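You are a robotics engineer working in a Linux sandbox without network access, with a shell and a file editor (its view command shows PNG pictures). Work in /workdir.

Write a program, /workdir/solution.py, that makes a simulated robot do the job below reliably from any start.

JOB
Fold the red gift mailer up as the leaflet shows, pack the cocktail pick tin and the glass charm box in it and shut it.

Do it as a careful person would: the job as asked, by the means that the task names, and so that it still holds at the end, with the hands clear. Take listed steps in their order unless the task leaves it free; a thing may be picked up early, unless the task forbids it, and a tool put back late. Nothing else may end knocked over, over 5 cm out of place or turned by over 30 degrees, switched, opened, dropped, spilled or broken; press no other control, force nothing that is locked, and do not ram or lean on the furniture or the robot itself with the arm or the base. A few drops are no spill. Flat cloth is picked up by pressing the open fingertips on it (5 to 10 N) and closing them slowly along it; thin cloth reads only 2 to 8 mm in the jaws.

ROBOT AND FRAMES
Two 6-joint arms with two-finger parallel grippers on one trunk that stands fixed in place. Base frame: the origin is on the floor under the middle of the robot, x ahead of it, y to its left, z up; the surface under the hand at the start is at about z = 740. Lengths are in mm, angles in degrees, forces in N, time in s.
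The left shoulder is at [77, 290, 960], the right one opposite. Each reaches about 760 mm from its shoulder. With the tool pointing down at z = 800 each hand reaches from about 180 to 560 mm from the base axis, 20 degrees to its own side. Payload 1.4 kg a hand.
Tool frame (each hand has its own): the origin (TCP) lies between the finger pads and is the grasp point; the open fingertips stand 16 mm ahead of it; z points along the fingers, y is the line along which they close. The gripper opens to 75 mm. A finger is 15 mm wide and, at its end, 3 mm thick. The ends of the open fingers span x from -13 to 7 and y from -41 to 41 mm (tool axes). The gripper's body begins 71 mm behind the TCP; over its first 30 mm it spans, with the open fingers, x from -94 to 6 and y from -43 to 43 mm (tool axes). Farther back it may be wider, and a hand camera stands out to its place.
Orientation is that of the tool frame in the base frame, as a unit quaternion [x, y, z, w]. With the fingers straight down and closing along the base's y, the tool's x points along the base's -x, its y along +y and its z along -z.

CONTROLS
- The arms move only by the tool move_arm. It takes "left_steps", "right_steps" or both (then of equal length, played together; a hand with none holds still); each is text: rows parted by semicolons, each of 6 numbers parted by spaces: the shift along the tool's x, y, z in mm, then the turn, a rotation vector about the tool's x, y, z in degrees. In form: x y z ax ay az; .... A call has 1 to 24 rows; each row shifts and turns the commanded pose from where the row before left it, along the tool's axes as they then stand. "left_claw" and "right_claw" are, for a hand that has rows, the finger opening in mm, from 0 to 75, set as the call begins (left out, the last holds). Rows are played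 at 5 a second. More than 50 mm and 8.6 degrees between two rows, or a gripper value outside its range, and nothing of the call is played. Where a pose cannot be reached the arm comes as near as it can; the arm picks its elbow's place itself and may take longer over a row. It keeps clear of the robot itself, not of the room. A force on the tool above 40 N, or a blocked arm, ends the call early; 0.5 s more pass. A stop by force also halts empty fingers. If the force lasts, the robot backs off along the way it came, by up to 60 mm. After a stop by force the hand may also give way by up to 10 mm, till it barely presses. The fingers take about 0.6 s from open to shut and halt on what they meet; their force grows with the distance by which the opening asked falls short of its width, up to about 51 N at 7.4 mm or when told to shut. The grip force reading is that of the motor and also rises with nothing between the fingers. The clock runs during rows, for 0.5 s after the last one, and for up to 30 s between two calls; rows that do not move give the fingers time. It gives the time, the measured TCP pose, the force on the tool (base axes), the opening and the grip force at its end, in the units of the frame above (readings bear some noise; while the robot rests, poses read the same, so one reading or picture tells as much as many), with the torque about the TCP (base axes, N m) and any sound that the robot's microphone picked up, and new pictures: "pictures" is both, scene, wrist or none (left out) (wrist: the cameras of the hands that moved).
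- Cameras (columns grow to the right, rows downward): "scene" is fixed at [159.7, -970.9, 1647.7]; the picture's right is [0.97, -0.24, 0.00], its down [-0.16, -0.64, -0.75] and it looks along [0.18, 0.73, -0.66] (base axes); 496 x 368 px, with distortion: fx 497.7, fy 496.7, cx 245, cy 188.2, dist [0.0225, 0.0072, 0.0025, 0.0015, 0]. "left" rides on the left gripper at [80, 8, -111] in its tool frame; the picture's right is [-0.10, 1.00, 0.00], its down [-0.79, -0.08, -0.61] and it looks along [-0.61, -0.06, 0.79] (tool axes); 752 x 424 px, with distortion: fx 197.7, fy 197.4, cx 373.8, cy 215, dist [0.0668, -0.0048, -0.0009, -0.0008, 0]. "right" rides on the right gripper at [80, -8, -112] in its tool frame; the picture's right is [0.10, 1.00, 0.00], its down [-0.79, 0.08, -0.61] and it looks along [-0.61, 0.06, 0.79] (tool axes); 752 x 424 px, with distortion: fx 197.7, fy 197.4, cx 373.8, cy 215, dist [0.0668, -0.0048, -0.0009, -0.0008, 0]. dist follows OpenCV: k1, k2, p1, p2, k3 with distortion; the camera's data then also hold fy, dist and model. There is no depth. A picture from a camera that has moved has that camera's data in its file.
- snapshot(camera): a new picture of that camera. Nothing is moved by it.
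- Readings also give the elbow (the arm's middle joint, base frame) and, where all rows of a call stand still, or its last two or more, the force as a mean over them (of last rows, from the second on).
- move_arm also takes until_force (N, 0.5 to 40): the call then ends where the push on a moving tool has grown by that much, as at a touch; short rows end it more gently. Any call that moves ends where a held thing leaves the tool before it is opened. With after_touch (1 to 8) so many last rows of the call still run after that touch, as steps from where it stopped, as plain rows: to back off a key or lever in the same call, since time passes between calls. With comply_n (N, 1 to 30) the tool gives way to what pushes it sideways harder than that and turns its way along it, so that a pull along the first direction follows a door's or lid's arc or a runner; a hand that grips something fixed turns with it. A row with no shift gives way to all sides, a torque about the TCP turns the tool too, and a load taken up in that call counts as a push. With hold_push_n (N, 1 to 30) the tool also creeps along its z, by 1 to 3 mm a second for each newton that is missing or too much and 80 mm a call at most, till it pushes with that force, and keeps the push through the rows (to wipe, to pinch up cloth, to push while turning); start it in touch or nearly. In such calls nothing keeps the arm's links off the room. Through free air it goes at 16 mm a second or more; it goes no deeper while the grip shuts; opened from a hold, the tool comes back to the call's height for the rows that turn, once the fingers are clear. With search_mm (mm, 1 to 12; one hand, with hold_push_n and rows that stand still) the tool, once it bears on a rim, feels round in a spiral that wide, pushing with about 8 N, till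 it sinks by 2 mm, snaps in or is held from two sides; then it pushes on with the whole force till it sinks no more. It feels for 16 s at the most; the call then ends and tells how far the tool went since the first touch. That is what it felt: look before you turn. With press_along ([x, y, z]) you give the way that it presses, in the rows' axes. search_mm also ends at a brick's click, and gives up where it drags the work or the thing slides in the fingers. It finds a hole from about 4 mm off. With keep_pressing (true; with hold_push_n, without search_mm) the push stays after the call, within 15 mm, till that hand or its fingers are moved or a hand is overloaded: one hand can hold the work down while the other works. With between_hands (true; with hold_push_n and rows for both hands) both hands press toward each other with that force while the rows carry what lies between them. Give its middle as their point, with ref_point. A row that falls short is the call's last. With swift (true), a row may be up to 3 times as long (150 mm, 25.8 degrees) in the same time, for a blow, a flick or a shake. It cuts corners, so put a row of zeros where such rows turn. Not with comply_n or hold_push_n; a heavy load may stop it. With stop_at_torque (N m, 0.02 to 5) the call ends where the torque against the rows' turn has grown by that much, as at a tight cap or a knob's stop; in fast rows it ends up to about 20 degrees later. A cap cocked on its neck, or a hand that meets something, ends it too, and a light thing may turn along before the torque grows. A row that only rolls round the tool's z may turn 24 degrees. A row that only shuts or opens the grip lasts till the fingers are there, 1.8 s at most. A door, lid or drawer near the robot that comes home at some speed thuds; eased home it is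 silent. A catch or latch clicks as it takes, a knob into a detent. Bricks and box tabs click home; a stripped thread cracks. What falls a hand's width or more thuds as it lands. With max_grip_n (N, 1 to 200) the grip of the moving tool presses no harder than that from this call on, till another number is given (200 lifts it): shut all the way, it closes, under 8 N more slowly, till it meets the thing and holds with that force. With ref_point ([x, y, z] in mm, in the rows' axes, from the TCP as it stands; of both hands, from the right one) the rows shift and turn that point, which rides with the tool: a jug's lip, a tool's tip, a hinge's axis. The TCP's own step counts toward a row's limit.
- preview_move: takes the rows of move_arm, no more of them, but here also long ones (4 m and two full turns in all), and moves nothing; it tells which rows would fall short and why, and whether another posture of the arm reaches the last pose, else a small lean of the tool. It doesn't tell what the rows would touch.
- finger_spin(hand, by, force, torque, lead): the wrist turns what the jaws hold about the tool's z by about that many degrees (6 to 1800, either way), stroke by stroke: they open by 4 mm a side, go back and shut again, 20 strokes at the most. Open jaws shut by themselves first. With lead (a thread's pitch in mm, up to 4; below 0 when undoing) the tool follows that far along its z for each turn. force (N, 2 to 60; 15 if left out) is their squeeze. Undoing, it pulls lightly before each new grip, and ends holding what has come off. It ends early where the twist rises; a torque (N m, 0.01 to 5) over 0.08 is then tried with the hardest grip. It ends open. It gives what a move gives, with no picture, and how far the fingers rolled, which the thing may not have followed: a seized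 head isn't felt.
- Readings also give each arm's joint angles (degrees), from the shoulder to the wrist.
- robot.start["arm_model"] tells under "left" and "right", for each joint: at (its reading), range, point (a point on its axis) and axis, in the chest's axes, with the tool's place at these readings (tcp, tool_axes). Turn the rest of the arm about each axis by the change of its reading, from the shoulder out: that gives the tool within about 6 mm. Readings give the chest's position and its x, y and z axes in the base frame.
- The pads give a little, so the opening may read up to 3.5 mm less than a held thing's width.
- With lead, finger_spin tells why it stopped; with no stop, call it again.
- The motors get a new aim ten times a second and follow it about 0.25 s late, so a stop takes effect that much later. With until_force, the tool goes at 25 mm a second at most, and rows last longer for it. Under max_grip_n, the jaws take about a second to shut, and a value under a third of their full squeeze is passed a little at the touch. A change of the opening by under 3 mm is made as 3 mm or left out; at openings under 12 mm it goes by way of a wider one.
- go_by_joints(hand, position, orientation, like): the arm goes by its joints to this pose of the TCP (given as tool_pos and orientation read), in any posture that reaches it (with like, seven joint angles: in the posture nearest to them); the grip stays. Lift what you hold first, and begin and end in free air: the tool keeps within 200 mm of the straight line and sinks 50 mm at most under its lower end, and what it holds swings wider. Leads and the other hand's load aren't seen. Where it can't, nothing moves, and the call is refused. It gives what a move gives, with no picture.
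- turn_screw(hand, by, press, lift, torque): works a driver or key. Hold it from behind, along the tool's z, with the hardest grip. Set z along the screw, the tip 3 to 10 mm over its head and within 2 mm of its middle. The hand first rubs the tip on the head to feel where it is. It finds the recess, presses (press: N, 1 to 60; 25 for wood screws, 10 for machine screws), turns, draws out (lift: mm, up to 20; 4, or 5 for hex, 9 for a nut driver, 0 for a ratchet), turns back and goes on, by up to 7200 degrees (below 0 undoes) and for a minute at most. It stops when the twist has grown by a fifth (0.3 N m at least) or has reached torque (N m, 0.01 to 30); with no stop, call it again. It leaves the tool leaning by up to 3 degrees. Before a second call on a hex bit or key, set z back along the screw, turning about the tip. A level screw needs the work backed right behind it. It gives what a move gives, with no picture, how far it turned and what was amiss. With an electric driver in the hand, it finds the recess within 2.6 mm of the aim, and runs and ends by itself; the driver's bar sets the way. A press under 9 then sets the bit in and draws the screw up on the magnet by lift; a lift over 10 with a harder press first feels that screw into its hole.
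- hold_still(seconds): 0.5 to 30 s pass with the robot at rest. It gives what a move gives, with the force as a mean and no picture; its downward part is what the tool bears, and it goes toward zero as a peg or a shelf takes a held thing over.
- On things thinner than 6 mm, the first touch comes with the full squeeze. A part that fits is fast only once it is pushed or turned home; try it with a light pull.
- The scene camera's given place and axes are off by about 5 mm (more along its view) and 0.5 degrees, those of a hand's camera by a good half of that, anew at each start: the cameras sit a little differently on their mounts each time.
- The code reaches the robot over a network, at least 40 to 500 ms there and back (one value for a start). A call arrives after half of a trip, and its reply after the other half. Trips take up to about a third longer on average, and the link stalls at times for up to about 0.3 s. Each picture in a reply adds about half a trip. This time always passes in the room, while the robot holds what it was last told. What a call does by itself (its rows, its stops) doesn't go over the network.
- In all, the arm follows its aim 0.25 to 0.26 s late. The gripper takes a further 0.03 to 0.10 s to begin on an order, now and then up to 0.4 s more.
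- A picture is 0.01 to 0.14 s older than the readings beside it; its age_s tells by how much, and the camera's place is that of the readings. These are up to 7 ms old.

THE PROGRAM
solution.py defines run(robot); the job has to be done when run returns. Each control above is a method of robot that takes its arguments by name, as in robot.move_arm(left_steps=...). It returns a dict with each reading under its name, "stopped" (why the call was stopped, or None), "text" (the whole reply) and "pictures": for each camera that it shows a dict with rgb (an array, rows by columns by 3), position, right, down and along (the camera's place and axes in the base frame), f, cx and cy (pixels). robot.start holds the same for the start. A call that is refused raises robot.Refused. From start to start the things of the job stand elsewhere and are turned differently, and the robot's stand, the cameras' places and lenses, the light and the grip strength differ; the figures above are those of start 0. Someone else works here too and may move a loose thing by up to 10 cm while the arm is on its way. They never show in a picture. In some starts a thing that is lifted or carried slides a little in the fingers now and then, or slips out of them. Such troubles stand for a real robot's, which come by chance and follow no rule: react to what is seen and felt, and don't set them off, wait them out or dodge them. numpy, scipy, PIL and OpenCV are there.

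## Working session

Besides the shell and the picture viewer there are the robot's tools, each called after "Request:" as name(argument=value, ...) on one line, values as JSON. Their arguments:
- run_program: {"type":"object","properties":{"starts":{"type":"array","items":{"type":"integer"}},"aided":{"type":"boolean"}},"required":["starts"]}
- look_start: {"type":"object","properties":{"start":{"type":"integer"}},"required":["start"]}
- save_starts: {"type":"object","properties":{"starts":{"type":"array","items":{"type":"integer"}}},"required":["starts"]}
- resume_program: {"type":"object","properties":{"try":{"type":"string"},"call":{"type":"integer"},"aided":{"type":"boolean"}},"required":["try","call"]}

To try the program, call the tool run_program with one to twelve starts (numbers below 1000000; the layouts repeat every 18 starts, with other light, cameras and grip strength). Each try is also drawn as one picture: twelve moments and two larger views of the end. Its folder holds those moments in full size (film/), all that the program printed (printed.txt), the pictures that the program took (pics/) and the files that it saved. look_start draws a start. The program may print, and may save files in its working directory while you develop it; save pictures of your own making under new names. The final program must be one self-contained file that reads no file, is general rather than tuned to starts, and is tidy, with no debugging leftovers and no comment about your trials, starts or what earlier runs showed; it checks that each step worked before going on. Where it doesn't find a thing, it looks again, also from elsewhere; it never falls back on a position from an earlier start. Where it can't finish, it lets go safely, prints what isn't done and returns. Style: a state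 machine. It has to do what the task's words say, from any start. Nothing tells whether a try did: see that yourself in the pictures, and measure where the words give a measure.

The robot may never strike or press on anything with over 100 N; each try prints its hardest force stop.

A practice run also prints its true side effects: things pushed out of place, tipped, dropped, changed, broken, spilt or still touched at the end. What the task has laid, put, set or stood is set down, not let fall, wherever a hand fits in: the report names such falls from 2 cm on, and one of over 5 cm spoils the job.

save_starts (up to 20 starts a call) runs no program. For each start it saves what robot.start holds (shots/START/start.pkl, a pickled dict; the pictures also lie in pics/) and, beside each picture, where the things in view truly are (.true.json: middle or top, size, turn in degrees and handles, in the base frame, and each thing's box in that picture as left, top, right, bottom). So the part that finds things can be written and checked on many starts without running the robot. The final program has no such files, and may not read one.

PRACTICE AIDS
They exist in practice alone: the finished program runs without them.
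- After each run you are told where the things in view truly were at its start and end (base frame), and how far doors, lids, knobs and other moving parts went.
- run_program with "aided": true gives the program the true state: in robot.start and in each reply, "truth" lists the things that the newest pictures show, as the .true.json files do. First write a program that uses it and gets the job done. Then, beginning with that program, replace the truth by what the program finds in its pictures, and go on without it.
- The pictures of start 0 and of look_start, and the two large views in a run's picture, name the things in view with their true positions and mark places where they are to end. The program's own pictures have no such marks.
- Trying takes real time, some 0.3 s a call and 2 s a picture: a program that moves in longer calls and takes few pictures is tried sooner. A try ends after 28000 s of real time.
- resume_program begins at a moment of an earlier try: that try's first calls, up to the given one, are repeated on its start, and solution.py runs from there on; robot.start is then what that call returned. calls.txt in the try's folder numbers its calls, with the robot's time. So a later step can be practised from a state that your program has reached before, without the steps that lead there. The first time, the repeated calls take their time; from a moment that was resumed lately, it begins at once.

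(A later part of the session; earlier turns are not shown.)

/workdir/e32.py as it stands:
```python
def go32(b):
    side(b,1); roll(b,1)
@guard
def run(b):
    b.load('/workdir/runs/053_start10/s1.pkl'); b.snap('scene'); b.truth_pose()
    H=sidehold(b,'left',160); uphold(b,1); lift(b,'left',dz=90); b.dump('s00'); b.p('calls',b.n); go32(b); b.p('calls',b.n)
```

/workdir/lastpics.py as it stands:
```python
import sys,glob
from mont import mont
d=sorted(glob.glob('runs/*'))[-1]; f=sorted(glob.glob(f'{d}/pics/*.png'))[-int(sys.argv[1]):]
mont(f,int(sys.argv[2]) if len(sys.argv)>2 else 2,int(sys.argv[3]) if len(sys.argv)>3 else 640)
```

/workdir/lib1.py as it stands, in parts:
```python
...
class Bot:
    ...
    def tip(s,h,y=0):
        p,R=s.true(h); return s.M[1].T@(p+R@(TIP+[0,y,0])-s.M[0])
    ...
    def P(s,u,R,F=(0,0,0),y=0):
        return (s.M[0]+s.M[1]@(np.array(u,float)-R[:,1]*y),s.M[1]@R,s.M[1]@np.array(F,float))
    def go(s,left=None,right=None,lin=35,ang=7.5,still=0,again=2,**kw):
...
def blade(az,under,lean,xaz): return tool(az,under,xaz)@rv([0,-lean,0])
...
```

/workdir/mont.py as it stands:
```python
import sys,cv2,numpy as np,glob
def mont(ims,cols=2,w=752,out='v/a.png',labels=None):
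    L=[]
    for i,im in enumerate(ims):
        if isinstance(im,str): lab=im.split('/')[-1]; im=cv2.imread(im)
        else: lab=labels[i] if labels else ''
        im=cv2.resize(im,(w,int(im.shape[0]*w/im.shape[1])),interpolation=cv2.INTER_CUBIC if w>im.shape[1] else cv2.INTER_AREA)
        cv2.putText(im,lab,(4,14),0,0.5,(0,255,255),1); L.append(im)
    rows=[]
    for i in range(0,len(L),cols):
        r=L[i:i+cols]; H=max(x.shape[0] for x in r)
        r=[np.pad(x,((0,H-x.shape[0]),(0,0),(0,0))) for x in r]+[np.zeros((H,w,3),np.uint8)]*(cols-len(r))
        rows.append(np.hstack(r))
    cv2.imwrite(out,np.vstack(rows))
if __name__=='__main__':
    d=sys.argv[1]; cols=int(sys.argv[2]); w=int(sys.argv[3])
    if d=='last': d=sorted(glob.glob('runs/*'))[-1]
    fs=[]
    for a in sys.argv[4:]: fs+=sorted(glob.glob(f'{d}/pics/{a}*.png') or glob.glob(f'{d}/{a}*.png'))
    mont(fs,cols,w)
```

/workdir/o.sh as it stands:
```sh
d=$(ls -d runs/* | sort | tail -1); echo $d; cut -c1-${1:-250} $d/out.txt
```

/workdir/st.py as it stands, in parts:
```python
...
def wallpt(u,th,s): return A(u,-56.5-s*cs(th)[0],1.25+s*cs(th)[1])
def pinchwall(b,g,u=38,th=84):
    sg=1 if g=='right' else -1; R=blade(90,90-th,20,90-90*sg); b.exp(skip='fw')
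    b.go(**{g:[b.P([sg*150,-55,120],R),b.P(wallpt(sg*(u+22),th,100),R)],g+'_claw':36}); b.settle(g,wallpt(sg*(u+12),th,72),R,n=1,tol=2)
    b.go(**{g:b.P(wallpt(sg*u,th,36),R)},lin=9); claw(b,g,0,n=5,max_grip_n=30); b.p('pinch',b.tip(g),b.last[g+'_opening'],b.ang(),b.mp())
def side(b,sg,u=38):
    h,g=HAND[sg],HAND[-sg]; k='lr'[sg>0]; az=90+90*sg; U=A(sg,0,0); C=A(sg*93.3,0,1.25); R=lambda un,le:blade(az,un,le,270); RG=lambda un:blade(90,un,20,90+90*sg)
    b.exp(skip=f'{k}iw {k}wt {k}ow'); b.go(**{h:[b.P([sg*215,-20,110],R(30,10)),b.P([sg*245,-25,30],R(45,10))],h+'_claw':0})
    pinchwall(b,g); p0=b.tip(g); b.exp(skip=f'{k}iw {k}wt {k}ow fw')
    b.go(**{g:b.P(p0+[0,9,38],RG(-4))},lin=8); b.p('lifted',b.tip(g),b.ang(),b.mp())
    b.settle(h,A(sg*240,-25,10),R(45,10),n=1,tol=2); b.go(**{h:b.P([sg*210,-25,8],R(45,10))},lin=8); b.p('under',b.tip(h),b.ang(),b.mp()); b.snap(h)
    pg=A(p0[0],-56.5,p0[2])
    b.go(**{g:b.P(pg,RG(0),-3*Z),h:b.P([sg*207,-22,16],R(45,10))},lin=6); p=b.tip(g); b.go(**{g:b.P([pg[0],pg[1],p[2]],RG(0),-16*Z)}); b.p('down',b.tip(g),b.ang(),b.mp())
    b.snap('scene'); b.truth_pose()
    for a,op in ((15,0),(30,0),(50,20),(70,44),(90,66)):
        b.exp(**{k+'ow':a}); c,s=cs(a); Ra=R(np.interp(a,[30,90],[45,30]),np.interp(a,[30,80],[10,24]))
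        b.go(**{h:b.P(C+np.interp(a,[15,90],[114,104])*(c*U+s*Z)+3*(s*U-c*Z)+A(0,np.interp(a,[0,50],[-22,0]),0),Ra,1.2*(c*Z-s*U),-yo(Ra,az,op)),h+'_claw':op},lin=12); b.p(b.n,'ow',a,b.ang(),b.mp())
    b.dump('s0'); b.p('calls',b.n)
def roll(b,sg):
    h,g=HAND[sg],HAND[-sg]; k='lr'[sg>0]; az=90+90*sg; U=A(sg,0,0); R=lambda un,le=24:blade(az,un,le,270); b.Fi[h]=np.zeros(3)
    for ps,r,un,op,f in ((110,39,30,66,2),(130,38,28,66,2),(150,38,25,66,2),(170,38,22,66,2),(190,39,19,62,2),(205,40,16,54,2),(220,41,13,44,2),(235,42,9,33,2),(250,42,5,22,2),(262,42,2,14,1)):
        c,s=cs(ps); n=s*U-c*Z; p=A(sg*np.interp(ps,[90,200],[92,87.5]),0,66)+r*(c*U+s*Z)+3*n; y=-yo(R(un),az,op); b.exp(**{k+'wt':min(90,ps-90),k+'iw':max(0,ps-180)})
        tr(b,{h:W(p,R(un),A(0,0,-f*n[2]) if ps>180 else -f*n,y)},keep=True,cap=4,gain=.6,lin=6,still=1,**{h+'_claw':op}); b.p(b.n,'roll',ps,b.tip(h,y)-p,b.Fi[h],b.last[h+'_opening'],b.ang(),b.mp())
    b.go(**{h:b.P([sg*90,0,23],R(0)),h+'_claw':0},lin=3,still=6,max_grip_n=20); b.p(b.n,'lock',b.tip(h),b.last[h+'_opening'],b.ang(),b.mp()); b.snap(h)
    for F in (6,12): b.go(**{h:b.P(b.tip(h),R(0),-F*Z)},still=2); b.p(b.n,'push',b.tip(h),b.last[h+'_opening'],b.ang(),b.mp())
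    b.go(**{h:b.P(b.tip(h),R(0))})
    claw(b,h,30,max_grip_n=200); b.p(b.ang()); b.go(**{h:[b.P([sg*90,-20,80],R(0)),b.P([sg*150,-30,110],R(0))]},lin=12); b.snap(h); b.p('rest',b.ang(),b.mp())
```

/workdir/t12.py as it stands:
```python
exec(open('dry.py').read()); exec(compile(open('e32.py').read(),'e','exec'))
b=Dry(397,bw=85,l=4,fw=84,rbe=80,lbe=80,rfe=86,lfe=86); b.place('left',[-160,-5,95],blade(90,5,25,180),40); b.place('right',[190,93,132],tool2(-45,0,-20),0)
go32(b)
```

Request:
resume_program(try="runs/053_start10", call=236, aided=true)

```text
start 10: the program ran to its end; ended at 518 s after 41 calls; force stops 0; side effects: gift box front is still touched; gift box right side is still touched; gift box right inner is still touched; picture: runs/057_start10/film.png
truly, at the start (base frame, mm): red gift mailer middle [364.0, 6.0, 741.0], turned -83.0 degrees; cocktail pick tin middle [413.0, 258.0, 749.0], turned -40.0 degrees; red gift mailer inside top [368.0, 6.0, 743.0], turned -83.0 degrees; glass charm box middle [423.0, -311.0, 750.0], turned -116.0 degrees; red gift mailer left wall top middle [344.0, 165.0, 741.0], turned to 0.0 degrees (shut 90.0, open 0.0); red gift mailer left inner wall middle [340.0, 199.0, 741.0], turned to 0.0 degrees (shut 90.0, open 0.0); red gift mailer right front ear middle [293.0, -119.0, 741.0], turned to -0.0 degrees (shut 90.0, open 0.0); red gift mailer left outer wall middle [349.0, 130.0, 741.0], turned to -0.0 degrees (shut 90.0, open 0.0); red gift mailer right outer wall middle [380.0, -118.0, 741.0], turned to -0.0 degrees (shut 90.0, open 0.0); red gift mailer right wall top middle [384.0, -153.0, 741.0], turned to 0.0 degrees (shut 90.0, open 0.0); red gift mailer right inner wall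 middle [389.0, -187.0, 741.0], turned to 0.0 degrees (shut 90.0, open 0.0); red gift mailer left back ear middle [436.0, 131.0, 741.0], turned to 0.0 degrees (shut 90.0, open 0.0); red gift mailer left front ear middle [264.0, 109.0, 741.0], turned to -0.0 degrees (shut 90.0, open 0.0); red gift mailer front wall middle [277.0, -5.0, 741.0], turned to 0.0 degrees (shut 90.0, open 0.0); red gift mailer right back ear middle [465.0, -97.0, 741.0], turned to 0.0 degrees (shut 90.0, open 0.0); red gift mailer left lid wing middle [525.0, 132.0, 741.0], turned to 0.0 degrees (shut 90.0, open 0.0)
truly, at the end (base frame, mm): red gift mailer middle [403.0, 13.0, 742.0], turned -87.0 degrees; cocktail pick tin middle [422.0, 272.0, 749.0], turned -25.0 degrees; red gift mailer inside top [407.0, 13.0, 743.0], turned -87.0 degrees; glass charm box middle [423.0, -311.0, 750.0], turned -116.0 degrees; red gift mailer right inner wall middle [408.0, -74.0, 777.0], turned to 116.9 degrees (shut 90.0, open 0.0); red gift mailer right outer wall middle [408.0, -80.0, 773.0], turned to 90.2 degrees (shut 90.0, open 0.0); red gift mailer right wall top middle [408.0, -77.0, 806.0], turned to 62.8 degrees (shut 90.0, open 0.0); red gift mailer right front ear middle [376.0, -79.0, 772.0], turned to 89.7 degrees (shut 90.0, open 0.0); red gift mailer right back ear middle [444.0, -75.0, 775.0], turned to 90.0 degrees (shut 90.0, open 0.0); red gift mailer front wall middle [347.0, 10.0, 773.0], turned to 89.9 degrees (shut 90.0, open 0.0); red gift mailer left front ear middle [367.0, 103.0, 772.0], turned to 86.2 degrees (shut 90.0, open 0.0); red gift mailer left back ear middle [435.0, 108.0, 775.0], turned to 80.8 degrees (shut 90.0, open 0.0); red gift mailer left outer wall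 middle [397.0, 138.0, 742.0], turned to 0.5 degrees (shut 90.0, open 0.0); red gift mailer right lid wing middle [480.0, -89.0, 859.0], turned to 1.4 degrees (shut 90.0, open 0.0); red gift mailer back wall middle [465.0, 16.0, 773.0], turned to 80.8 degrees (shut 90.0, open 0.0); red gift mailer left wall top middle [395.0, 172.0, 742.0], turned to -0.2 degrees (shut 90.0, open 0.0)
truly, parts that move: red gift mailer left wall top turns from 90 (shut) to 0 (open) degrees: 0 at the start, -0.3 to 0 on the way, -0.2 at the end; red gift mailer left inner wall turns from 90 (shut) to 0 (open) degrees: 0 at the start, 0 to 0.4 on the way, 0.2 at the end; red gift mailer right front ear turns from 90 (shut) to 0 (open) degrees: -0 at the start, -0 to 90.1 on the way, 89.7 at the end; red gift mailer left outer wall turns from 90 (shut) to 0 (open) degrees: -0 at the start, -0 to 0.9 on the way, 0.5 at the end; red gift mailer right outer wall turns from 90 (shut) to 0 (open) degrees: -0 at the start, -0 to 90.4 on the way, 90.2 at the end; red gift mailer right wall top turns from 90 (shut) to 0 (open) degrees: 0 at the start, -0.4 to 70.7 on the way, 62.8 at the end; red gift mailer right inner wall turns from 90 (shut) to 0 (open) degrees: 0 at the start, 0 to 116.9 on the way, 116.9 at the end; red gift mailer left back ear turns from 90 (shut) to 0 (open) degrees: 0 at the start, 0 to 80.8 on the way, 80.8 at the end
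```

```bash
cd /workdir; sh o.sh | tail -28; tail -1 $(ls -d runs/* | tail -1)/calls.txt | cut -c1-200; python3 lastpics.py 2 2 700
```

```text
runs/057_start10
up lbe=80 lfe=86 llw=4 l=3 rbe=80 rfe=86 rlw=1 tf=0 M(0 0 2 y0 t0)
rest bw=85 fw=83 lbe=80 lfe=86 llw=4 rbe=80 rlw=1 M(0 0 2 y0 t0)
calls 248
pinch [-40.8 -59.7  34.6] 2.3 bw=83 fw=84 lbe=80 lfe=86 llw=4 l=3 rfe=86 M(-1 2 2 y1 t0)
lifted [-43.4 -46.3  70.8] bw=79 fw=75 lbe=80 lfe=86 llw=4 low=0 l=3 rfe=86 M(-3 6 21 y1 t18)
under [211.7 -24.2   7. ] bw=79 fw=75 lbe=80 lfe=86 low=0 l=3 rbe=80 rfe=86 M(-4 5 21 y1 t19)
down [-44.9 -50.9  34.9] bw=78 fw=90 lbe=80 lfe=86 low=0 l=3 rbe=80 rfe=86 riw=4 row=9 rwt=5 M(-7 6 2 y2 t0)
263 ow 15 bw=78 fw=89 lbe=80 lfe=86 low=0 l=3 rbe=80 rfe=86 riw=8 row=11 rwt=9 M(0 0 2 y0 t0)
264 ow 30 bw=78 fw=89 lbe=80 lfe=86 low=0 rbe=80 rfe=86 riw=11 rlw=1 row=22 rwt=12 M(0 0 2 y0 t0)
265 ow 50 bw=78 fw=89 lbe=80 lfe=86 low=0 rbe=80 rfe=86 riw=6 rlw=1 row=47 rwt=7 M(0 0 2 y0 t0)
266 ow 70 bw=78 fw=89 lbe=80 lfe=86 low=0 rbe=83 rfe=88 riw=6 rlw=1 row=68 rwt=7 M(0 0 2 y0 t0)
267 ow 90 bw=78 fw=89 lbe=80 lfe=86 low=0 rbe=89 rfe=89 riw=5 rlw=1 row=90 rwt=6 M(0 0 2 y0 t0)
calls 267
268 roll 110 [-4.   0.3  1.5] [ 0.7 -0.2  0.3] 65.5 bw=78 fw=89 lbe=80 lfe=86 low=0 rbe=90 rfe=90 riw=12 rlw=1 row=90 rwt=17 M(0 0 2 y0 t0)
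269 roll 130 [-2.6  0.1  0.8] [ 1.2 -0.3  0.6] 65.5 bw=78 fw=89 lbe=80 lfe=86 low=0 l=3 rbe=91 rfe=90 riw=13 rlw=1 row=90 rwt=34 M(0 0 2 y0 t0)
270 roll 150 [-0.6  0.7  0.2] [ 1.3 -0.5  0.7] 65.9 bw=78 fw=89 lbe=80 lfe=86 low=0 l=3 rbe=93 rfe=90 riw=13 rlw=1 row=90 rwt=52 M(0 0 2 y0 t0)
271 roll 170 [1.5 0.7 0.7] [ 1.  -0.3  0.3] 65.9 bw=78 fw=89 lbe=80 lfe=86 low=0 l=3 rbe=95 rfe=90 riw=19 rlw=1 row=90 rwt=64 M(0 0 2 y0 t0)
272 roll 190 [1.4 0.7 1.4] [ 0.6 -0.1 -0.4] 61.6 bw=79 fw=89 lbe=80 lfe=86 low=0 l=3 rbe=97 rfe=90 riw=32 rlw=1 row=90 rwt=70 M(0 0 2 y0 t0)
273 roll 205 [-4.7  0.4  2.6] [ 0.9  0.  -0.6] 53.8 bw=79 fw=89 lbe=80 lfe=86 low=0 l=3 rbe=96 rfe=89 riw=42 rlw=1 row=90 rwt=70 M(0 0 1 y0 t0)
274 roll 220 [-2.1  0.6  2.4] [ 0.9  0.3 -1.3] 44.1 bw=79 fw=89 lbe=80 lfe=86 low=0 l=3 rbe=95 rfe=89 riw=61 rlw=1 row=90 rwt=67 M(0 0 1 y0 t0)
275 roll 235 [1.6 1.3 1. ] [ 0.7  0.3 -1.6] 31.2 bw=79 fw=89 lbe=80 lfe=86 low=0 l=3 rbe=92 rfe=89 riw=85 rlw=1 row=89 rwt=64 M(0 0 1 y0 t0)
   >> ['stopped in row 2 (right hand): the held thing left the tool; the commanded pose is now the measured one']
277 roll 250 [1.5 0.7 2.3] [ 0.3  0.6 -2.5] 21.4 bw=80 fw=89 lbe=80 lfe=86 low=0 rbe=89 rfe=89 riw=101 rlw=1 row=89 rwt=62 M(0 0 2 y0 t0)
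278 roll 262 [1.3 0.6 2.2] [ 0.   0.9 -3.4] 12.9 bw=80 fw=89 lbe=80 lfe=86 low=0 rbe=89 rfe=89 riw=111 rlw=1 row=89 rwt=62 M(-1 0 2 y0 t0)
   >> ['right hand out of reach, approached as far as the arm can: row 2 (row 2: the arm would meet the other arm; short by 4.0 mm and 1.0 degrees)']
HALT
277 518.0 s move_arm
```

```bash
cd /workdir; python3 - <<'E'
s=open('st.py').read()
s=s.replace("def pinchwall(b,g,u=38,th=84):\n    sg=1 if g=='right' else -1; R=blade(90,90-th,20,","def pinchwall(b,g,u=52,th=84):\n    sg=1 if g=='right' else -1; R=blade(90,90-th,24,").replace("RG=lambda un:blade(90,un,20,","RG=lambda un:blade(90,un,24,")
s=s.replace("for F in (6,12): b.go(**{h:b.P(b.tip(h),R(0),-F*Z)},still=2)","for F in (8,16,24): b.go(**{h:b.P(b.tip(h),R(0),-F*Z)},still=2)").replace("still=6,max_grip_n=20","still=6,max_grip_n=12")
open('st.py','w').write(s)
E
python3 t12.py;cat lib1.py st.py e32.py > solution.py
```

```text
21 roll:101<go32:2 rF:rbe=3@2/2
22 roll:101<go32:2 rF:rfe=1@0/2 rF:rbe=0@1/2
23 roll:101<go32:2 rF:rfe=-3@0/1 rF:rbe=-1@1/1 rW:tf=10@1/1
24 roll:101<go32:2 rF:rfe=-3@0/1 rF:rbe=-2@0/1 rW:tf=9@1/1
25 roll:102<go32:2 rF:rfe=-3@0/2 rF:rbe=-1@2/2 rW:tf=9@2/2
26 roll:103<go32:2 rF:rfe=-2@0/4 rF:rbe=-1@0/4 rW:tf=9@0/4
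27 roll:103<go32:2 rF:rfe=-2@0/4 rF:rbe=-1@0/4 rW:tf=9@0/4
28 roll:103<go32:2 rF:rfe=-2@0/4 rF:rbe=-1@0/4 rW:tf=9@0/4
29 roll:104<go32:2 rF:rfe=-2@0/10 rF:rbe=-1@0/10 rW:tf=9@0/10
30 roll:105<go32:2 rW:tf=9@0/11
```

Request:
resume_program(try="runs/053_start10", call=236, aided=true)

```text
start 10: the program ran to its end; ended at 536 s after 50 calls; force stops 0; side effects: gift box front is still touched; picture: runs/058_start10/film.png
truly, at the start (base frame, mm): red gift mailer middle [364.0, 6.0, 741.0], turned -83.0 degrees; cocktail pick tin middle [413.0, 258.0, 749.0], turned -40.0 degrees; red gift mailer inside top [368.0, 6.0, 743.0], turned -83.0 degrees; glass charm box middle [423.0, -311.0, 750.0], turned -116.0 degrees; red gift mailer left wall top middle [344.0, 165.0, 741.0], turned to 0.0 degrees (shut 90.0, open 0.0); red gift mailer left inner wall middle [340.0, 199.0, 741.0], turned to 0.0 degrees (shut 90.0, open 0.0); red gift mailer right front ear middle [293.0, -119.0, 741.0], turned to -0.0 degrees (shut 90.0, open 0.0); red gift mailer left outer wall middle [349.0, 130.0, 741.0], turned to -0.0 degrees (shut 90.0, open 0.0); red gift mailer right outer wall middle [380.0, -118.0, 741.0], turned to -0.0 degrees (shut 90.0, open 0.0); red gift mailer right wall top middle [384.0, -153.0, 741.0], turned to 0.0 degrees (shut 90.0, open 0.0); red gift mailer right inner wall middle [389.0, -187.0, 741.0], turned to 0.0 degrees (shut 90.0, open 0.0); red gift mailer left back ear middle [436.0, 131.0, 741.0], turned to 0.0 degrees (shut 90.0, open 0.0); red gift mailer left front ear middle [264.0, 109.0, 741.0], turned to -0.0 degrees (shut 90.0, open 0.0); red gift mailer front wall middle [277.0, -5.0, 741.0], turned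 to 0.0 degrees (shut 90.0, open 0.0); red gift mailer right back ear middle [465.0, -97.0, 741.0], turned to 0.0 degrees (shut 90.0, open 0.0); red gift mailer left lid wing middle [525.0, 132.0, 741.0], turned to 0.0 degrees (shut 90.0, open 0.0)
truly, at the end (base frame, mm): red gift mailer middle [405.0, 12.0, 742.0], turned -87.0 degrees; cocktail pick tin middle [423.0, 272.0, 749.0], turned -25.0 degrees; red gift mailer inside top [409.0, 12.0, 743.0], turned -87.0 degrees; glass charm box middle [423.0, -311.0, 750.0], turned -116.0 degrees; red gift mailer left front ear middle [369.0, 102.0, 772.0], turned to 86.2 degrees (shut 90.0, open 0.0); red gift mailer front wall middle [349.0, 9.0, 773.0], turned to 90.3 degrees (shut 90.0, open 0.0); red gift mailer right inner wall middle [410.0, -92.0, 810.0], turned to 70.0 degrees (shut 90.0, open 0.0); red gift mailer right wall top middle [411.0, -120.0, 795.0], turned to 37.4 degrees (shut 90.0, open 0.0); red gift mailer left outer wall middle [399.0, 136.0, 742.0], turned to 0.5 degrees (shut 90.0, open 0.0); red gift mailer left back ear middle [437.0, 107.0, 775.0], turned to 80.8 degrees (shut 90.0, open 0.0); red gift mailer right front ear middle [378.0, -81.0, 772.0], turned to 86.9 degrees (shut 90.0, open 0.0); red gift mailer right outer wall middle [410.0, -101.0, 767.0], turned to 51.7 degrees (shut 90.0, open 0.0); red gift mailer right lid wing middle [481.0, -90.0, 860.0], turned to 1.3 degrees (shut 90.0, open 0.0); red gift mailer right back ear middle [446.0, -81.0, 776.0], turned to 80.4 degrees (shut 90.0, open 0.0); red gift mailer left wall top middle [397.0, 171.0, 742.0], turned to -0.3 degrees (shut 90.0, open 0.0); red gift mailer back wall middle [466.0, 15.0, 773.0], turned to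 81.1 degrees (shut 90.0, open 0.0)
truly, parts that move: red gift mailer left wall top turns from 90 (shut) to 0 (open) degrees: 0 at the start, -0.3 to 0 on the way, -0.3 at the end; red gift mailer left inner wall turns from 90 (shut) to 0 (open) degrees: 0 at the start, 0 to 0.4 on the way, 0.3 at the end; red gift mailer right front ear turns from 90 (shut) to 0 (open) degrees: -0 at the start, -0 to 90.1 on the way, 86.9 at the end; red gift mailer left outer wall turns from 90 (shut) to 0 (open) degrees: -0 at the start, -0 to 0.9 on the way, 0.5 at the end; red gift mailer right outer wall turns from 90 (shut) to 0 (open) degrees: -0 at the start, -0 to 90.4 on the way, 51.7 at the end; red gift mailer right wall top turns from 90 (shut) to 0 (open) degrees: 0 at the start, -0.4 to 72.5 on the way, 37.4 at the end; red gift mailer right inner wall turns from 90 (shut) to 0 (open) degrees: 0 at the start, 0 to 117.8 on the way, 70 at the end; red gift mailer left back ear turns from 90 (shut) to 0 (open) degrees: 0 at the start, 0 to 80.8 on the way, 80.8 at the end
```

```bash
cd /workdir; sh o.sh | tail -22; tail -1 $(ls -d runs/* | tail -1)/calls.txt | cut -c1-200; python3 lastpics.py 2 2 700
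```

```text
266 ow 70 bw=78 fw=89 lbe=80 lfe=86 low=0 rbe=83 rfe=88 riw=6 rlw=1 row=69 rwt=7 M(0 0 2 y0 t0)
267 ow 90 bw=78 fw=89 lbe=80 lfe=86 low=0 rbe=90 rfe=90 riw=5 rlw=1 row=90 rwt=7 M(0 0 2 y0 t0)
calls 267
268 roll 110 [-3.9 -1.3  1.4] [0.5 0.1 0.1] 65.5 bw=78 fw=89 lbe=80 lfe=86 low=0 rbe=90 rfe=90 riw=13 rlw=1 row=90 rwt=17 M(0 0 2 y0 t0)
269 roll 130 [-3.4 -1.5 -0.5] [ 1.3 -0.1  0.7] 65.5 fw=89 lbe=80 lfe=86 low=0 l=3 rbe=91 rfe=90 riw=13 rlw=1 row=90 rwt=36 M(0 0 2 y0 t0)
270 roll 150 [-0.3 -1.  -0.1] [ 1.3 -0.   0.6] 65.9 bw=78 fw=89 lbe=80 lfe=86 low=0 rbe=93 rfe=90 riw=13 rlw=1 row=90 rwt=52 M(0 0 2 y0 t0)
271 roll 170 [ 1.7 -1.  -0.9] [1.1 0.1 0.5] 65.9 bw=78 fw=89 lbe=80 lfe=86 low=0 rbe=95 rfe=90 riw=19 rlw=1 row=90 rwt=66 M(0 0 2 y0 t0)
272 roll 190 [0.4 0.2 1.5] [ 0.8  0.4 -0.2] 61.6 bw=79 fw=89 lbe=80 lfe=86 low=0 rbe=97 rfe=90 riw=29 rlw=1 row=90 rwt=72 M(0 0 1 y0 t0)
273 roll 205 [-2.5  2.   3.3] [ 0.8  0.5 -0.8] 53.8 bw=79 fw=89 lbe=80 lfe=86 low=0 l=3 rbe=97 rfe=90 riw=42 rlw=1 row=90 rwt=70 M(0 0 1 y0 t0)
274 roll 220 [-2.2  2.6  3.6] [ 0.7  0.7 -1.6] 44.1 bw=79 fw=89 lbe=80 lfe=86 low=0 rbe=95 rfe=89 riw=59 rlw=1 row=90 rwt=68 M(0 0 1 y0 t0)
275 roll 235 [1.2 2.8 2.3] [ 0.4  0.7 -2.2] 33.5 bw=79 fw=89 lbe=80 lfe=86 low=0 rbe=89 rfe=89 riw=83 rlw=1 row=88 rwt=63 M(0 1 2 y0 t0)
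   >> ['stopped in row 2 (right hand): the held thing left the tool; the commanded pose is now the measured one']
277 roll 250 [1.7 2.5 3.2] [-0.   0.9 -3.2] 20.7 bw=80 fw=89 lbe=80 lfe=86 low=0 rbe=89 rfe=89 riw=101 rlw=1 row=89 rwt=62 M(0 1 2 y0 t0)
   >> ['stopped in row 2 (right hand): the held thing left the tool; the commanded pose is now the measured one']
279 roll 262 [-0.   3.   1.5] [-0.1  0.7 -3.3] 15.6 bw=81 fw=89 lbe=80 lfe=86 low=0 rbe=89 rfe=89 riw=112 rlw=1 row=89 rwt=59 M(-1 1 2 y0 t0)
280 lock [90.2  1.  24. ] 8.6 bw=81 fw=90 lbe=80 lfe=86 low=0 rbe=89 rfe=89 riw=117 rlw=1 row=90 rwt=61 M(0 0 2 y0 t0)
282 push [88.5  1.8 23.8] 8.6 bw=81 fw=90 lbe=80 lfe=86 low=0 rbe=89 rfe=89 riw=117 rlw=1 row=90 rwt=61 M(-1 1 2 y0 t0)
283 push [87.1  2.  24.1] 8.6 bw=81 fw=90 lbe=80 lfe=86 low=0 rbe=89 rfe=89 riw=117 rlw=1 row=90 rwt=62 M(-1 1 2 y0 t0)
284 push [87.1  0.3 22.2] 8.6 bw=81 fw=90 lbe=80 lfe=86 low=0 rbe=89 rfe=89 riw=117 rlw=1 row=90 rwt=62 M(-1 1 2 y0 t0)
bw=81 fw=90 lbe=80 lfe=86 low=0 rbe=89 rfe=89 riw=101 rlw=1 row=88 rwt=56
rest bw=81 fw=90 lbe=80 lfe=86 rbe=80 rfe=86 riw=70 rlw=1 row=51 rwt=37 M(0 0 2 y0 t0)
calls 288
286 535.6 s snapshot
```

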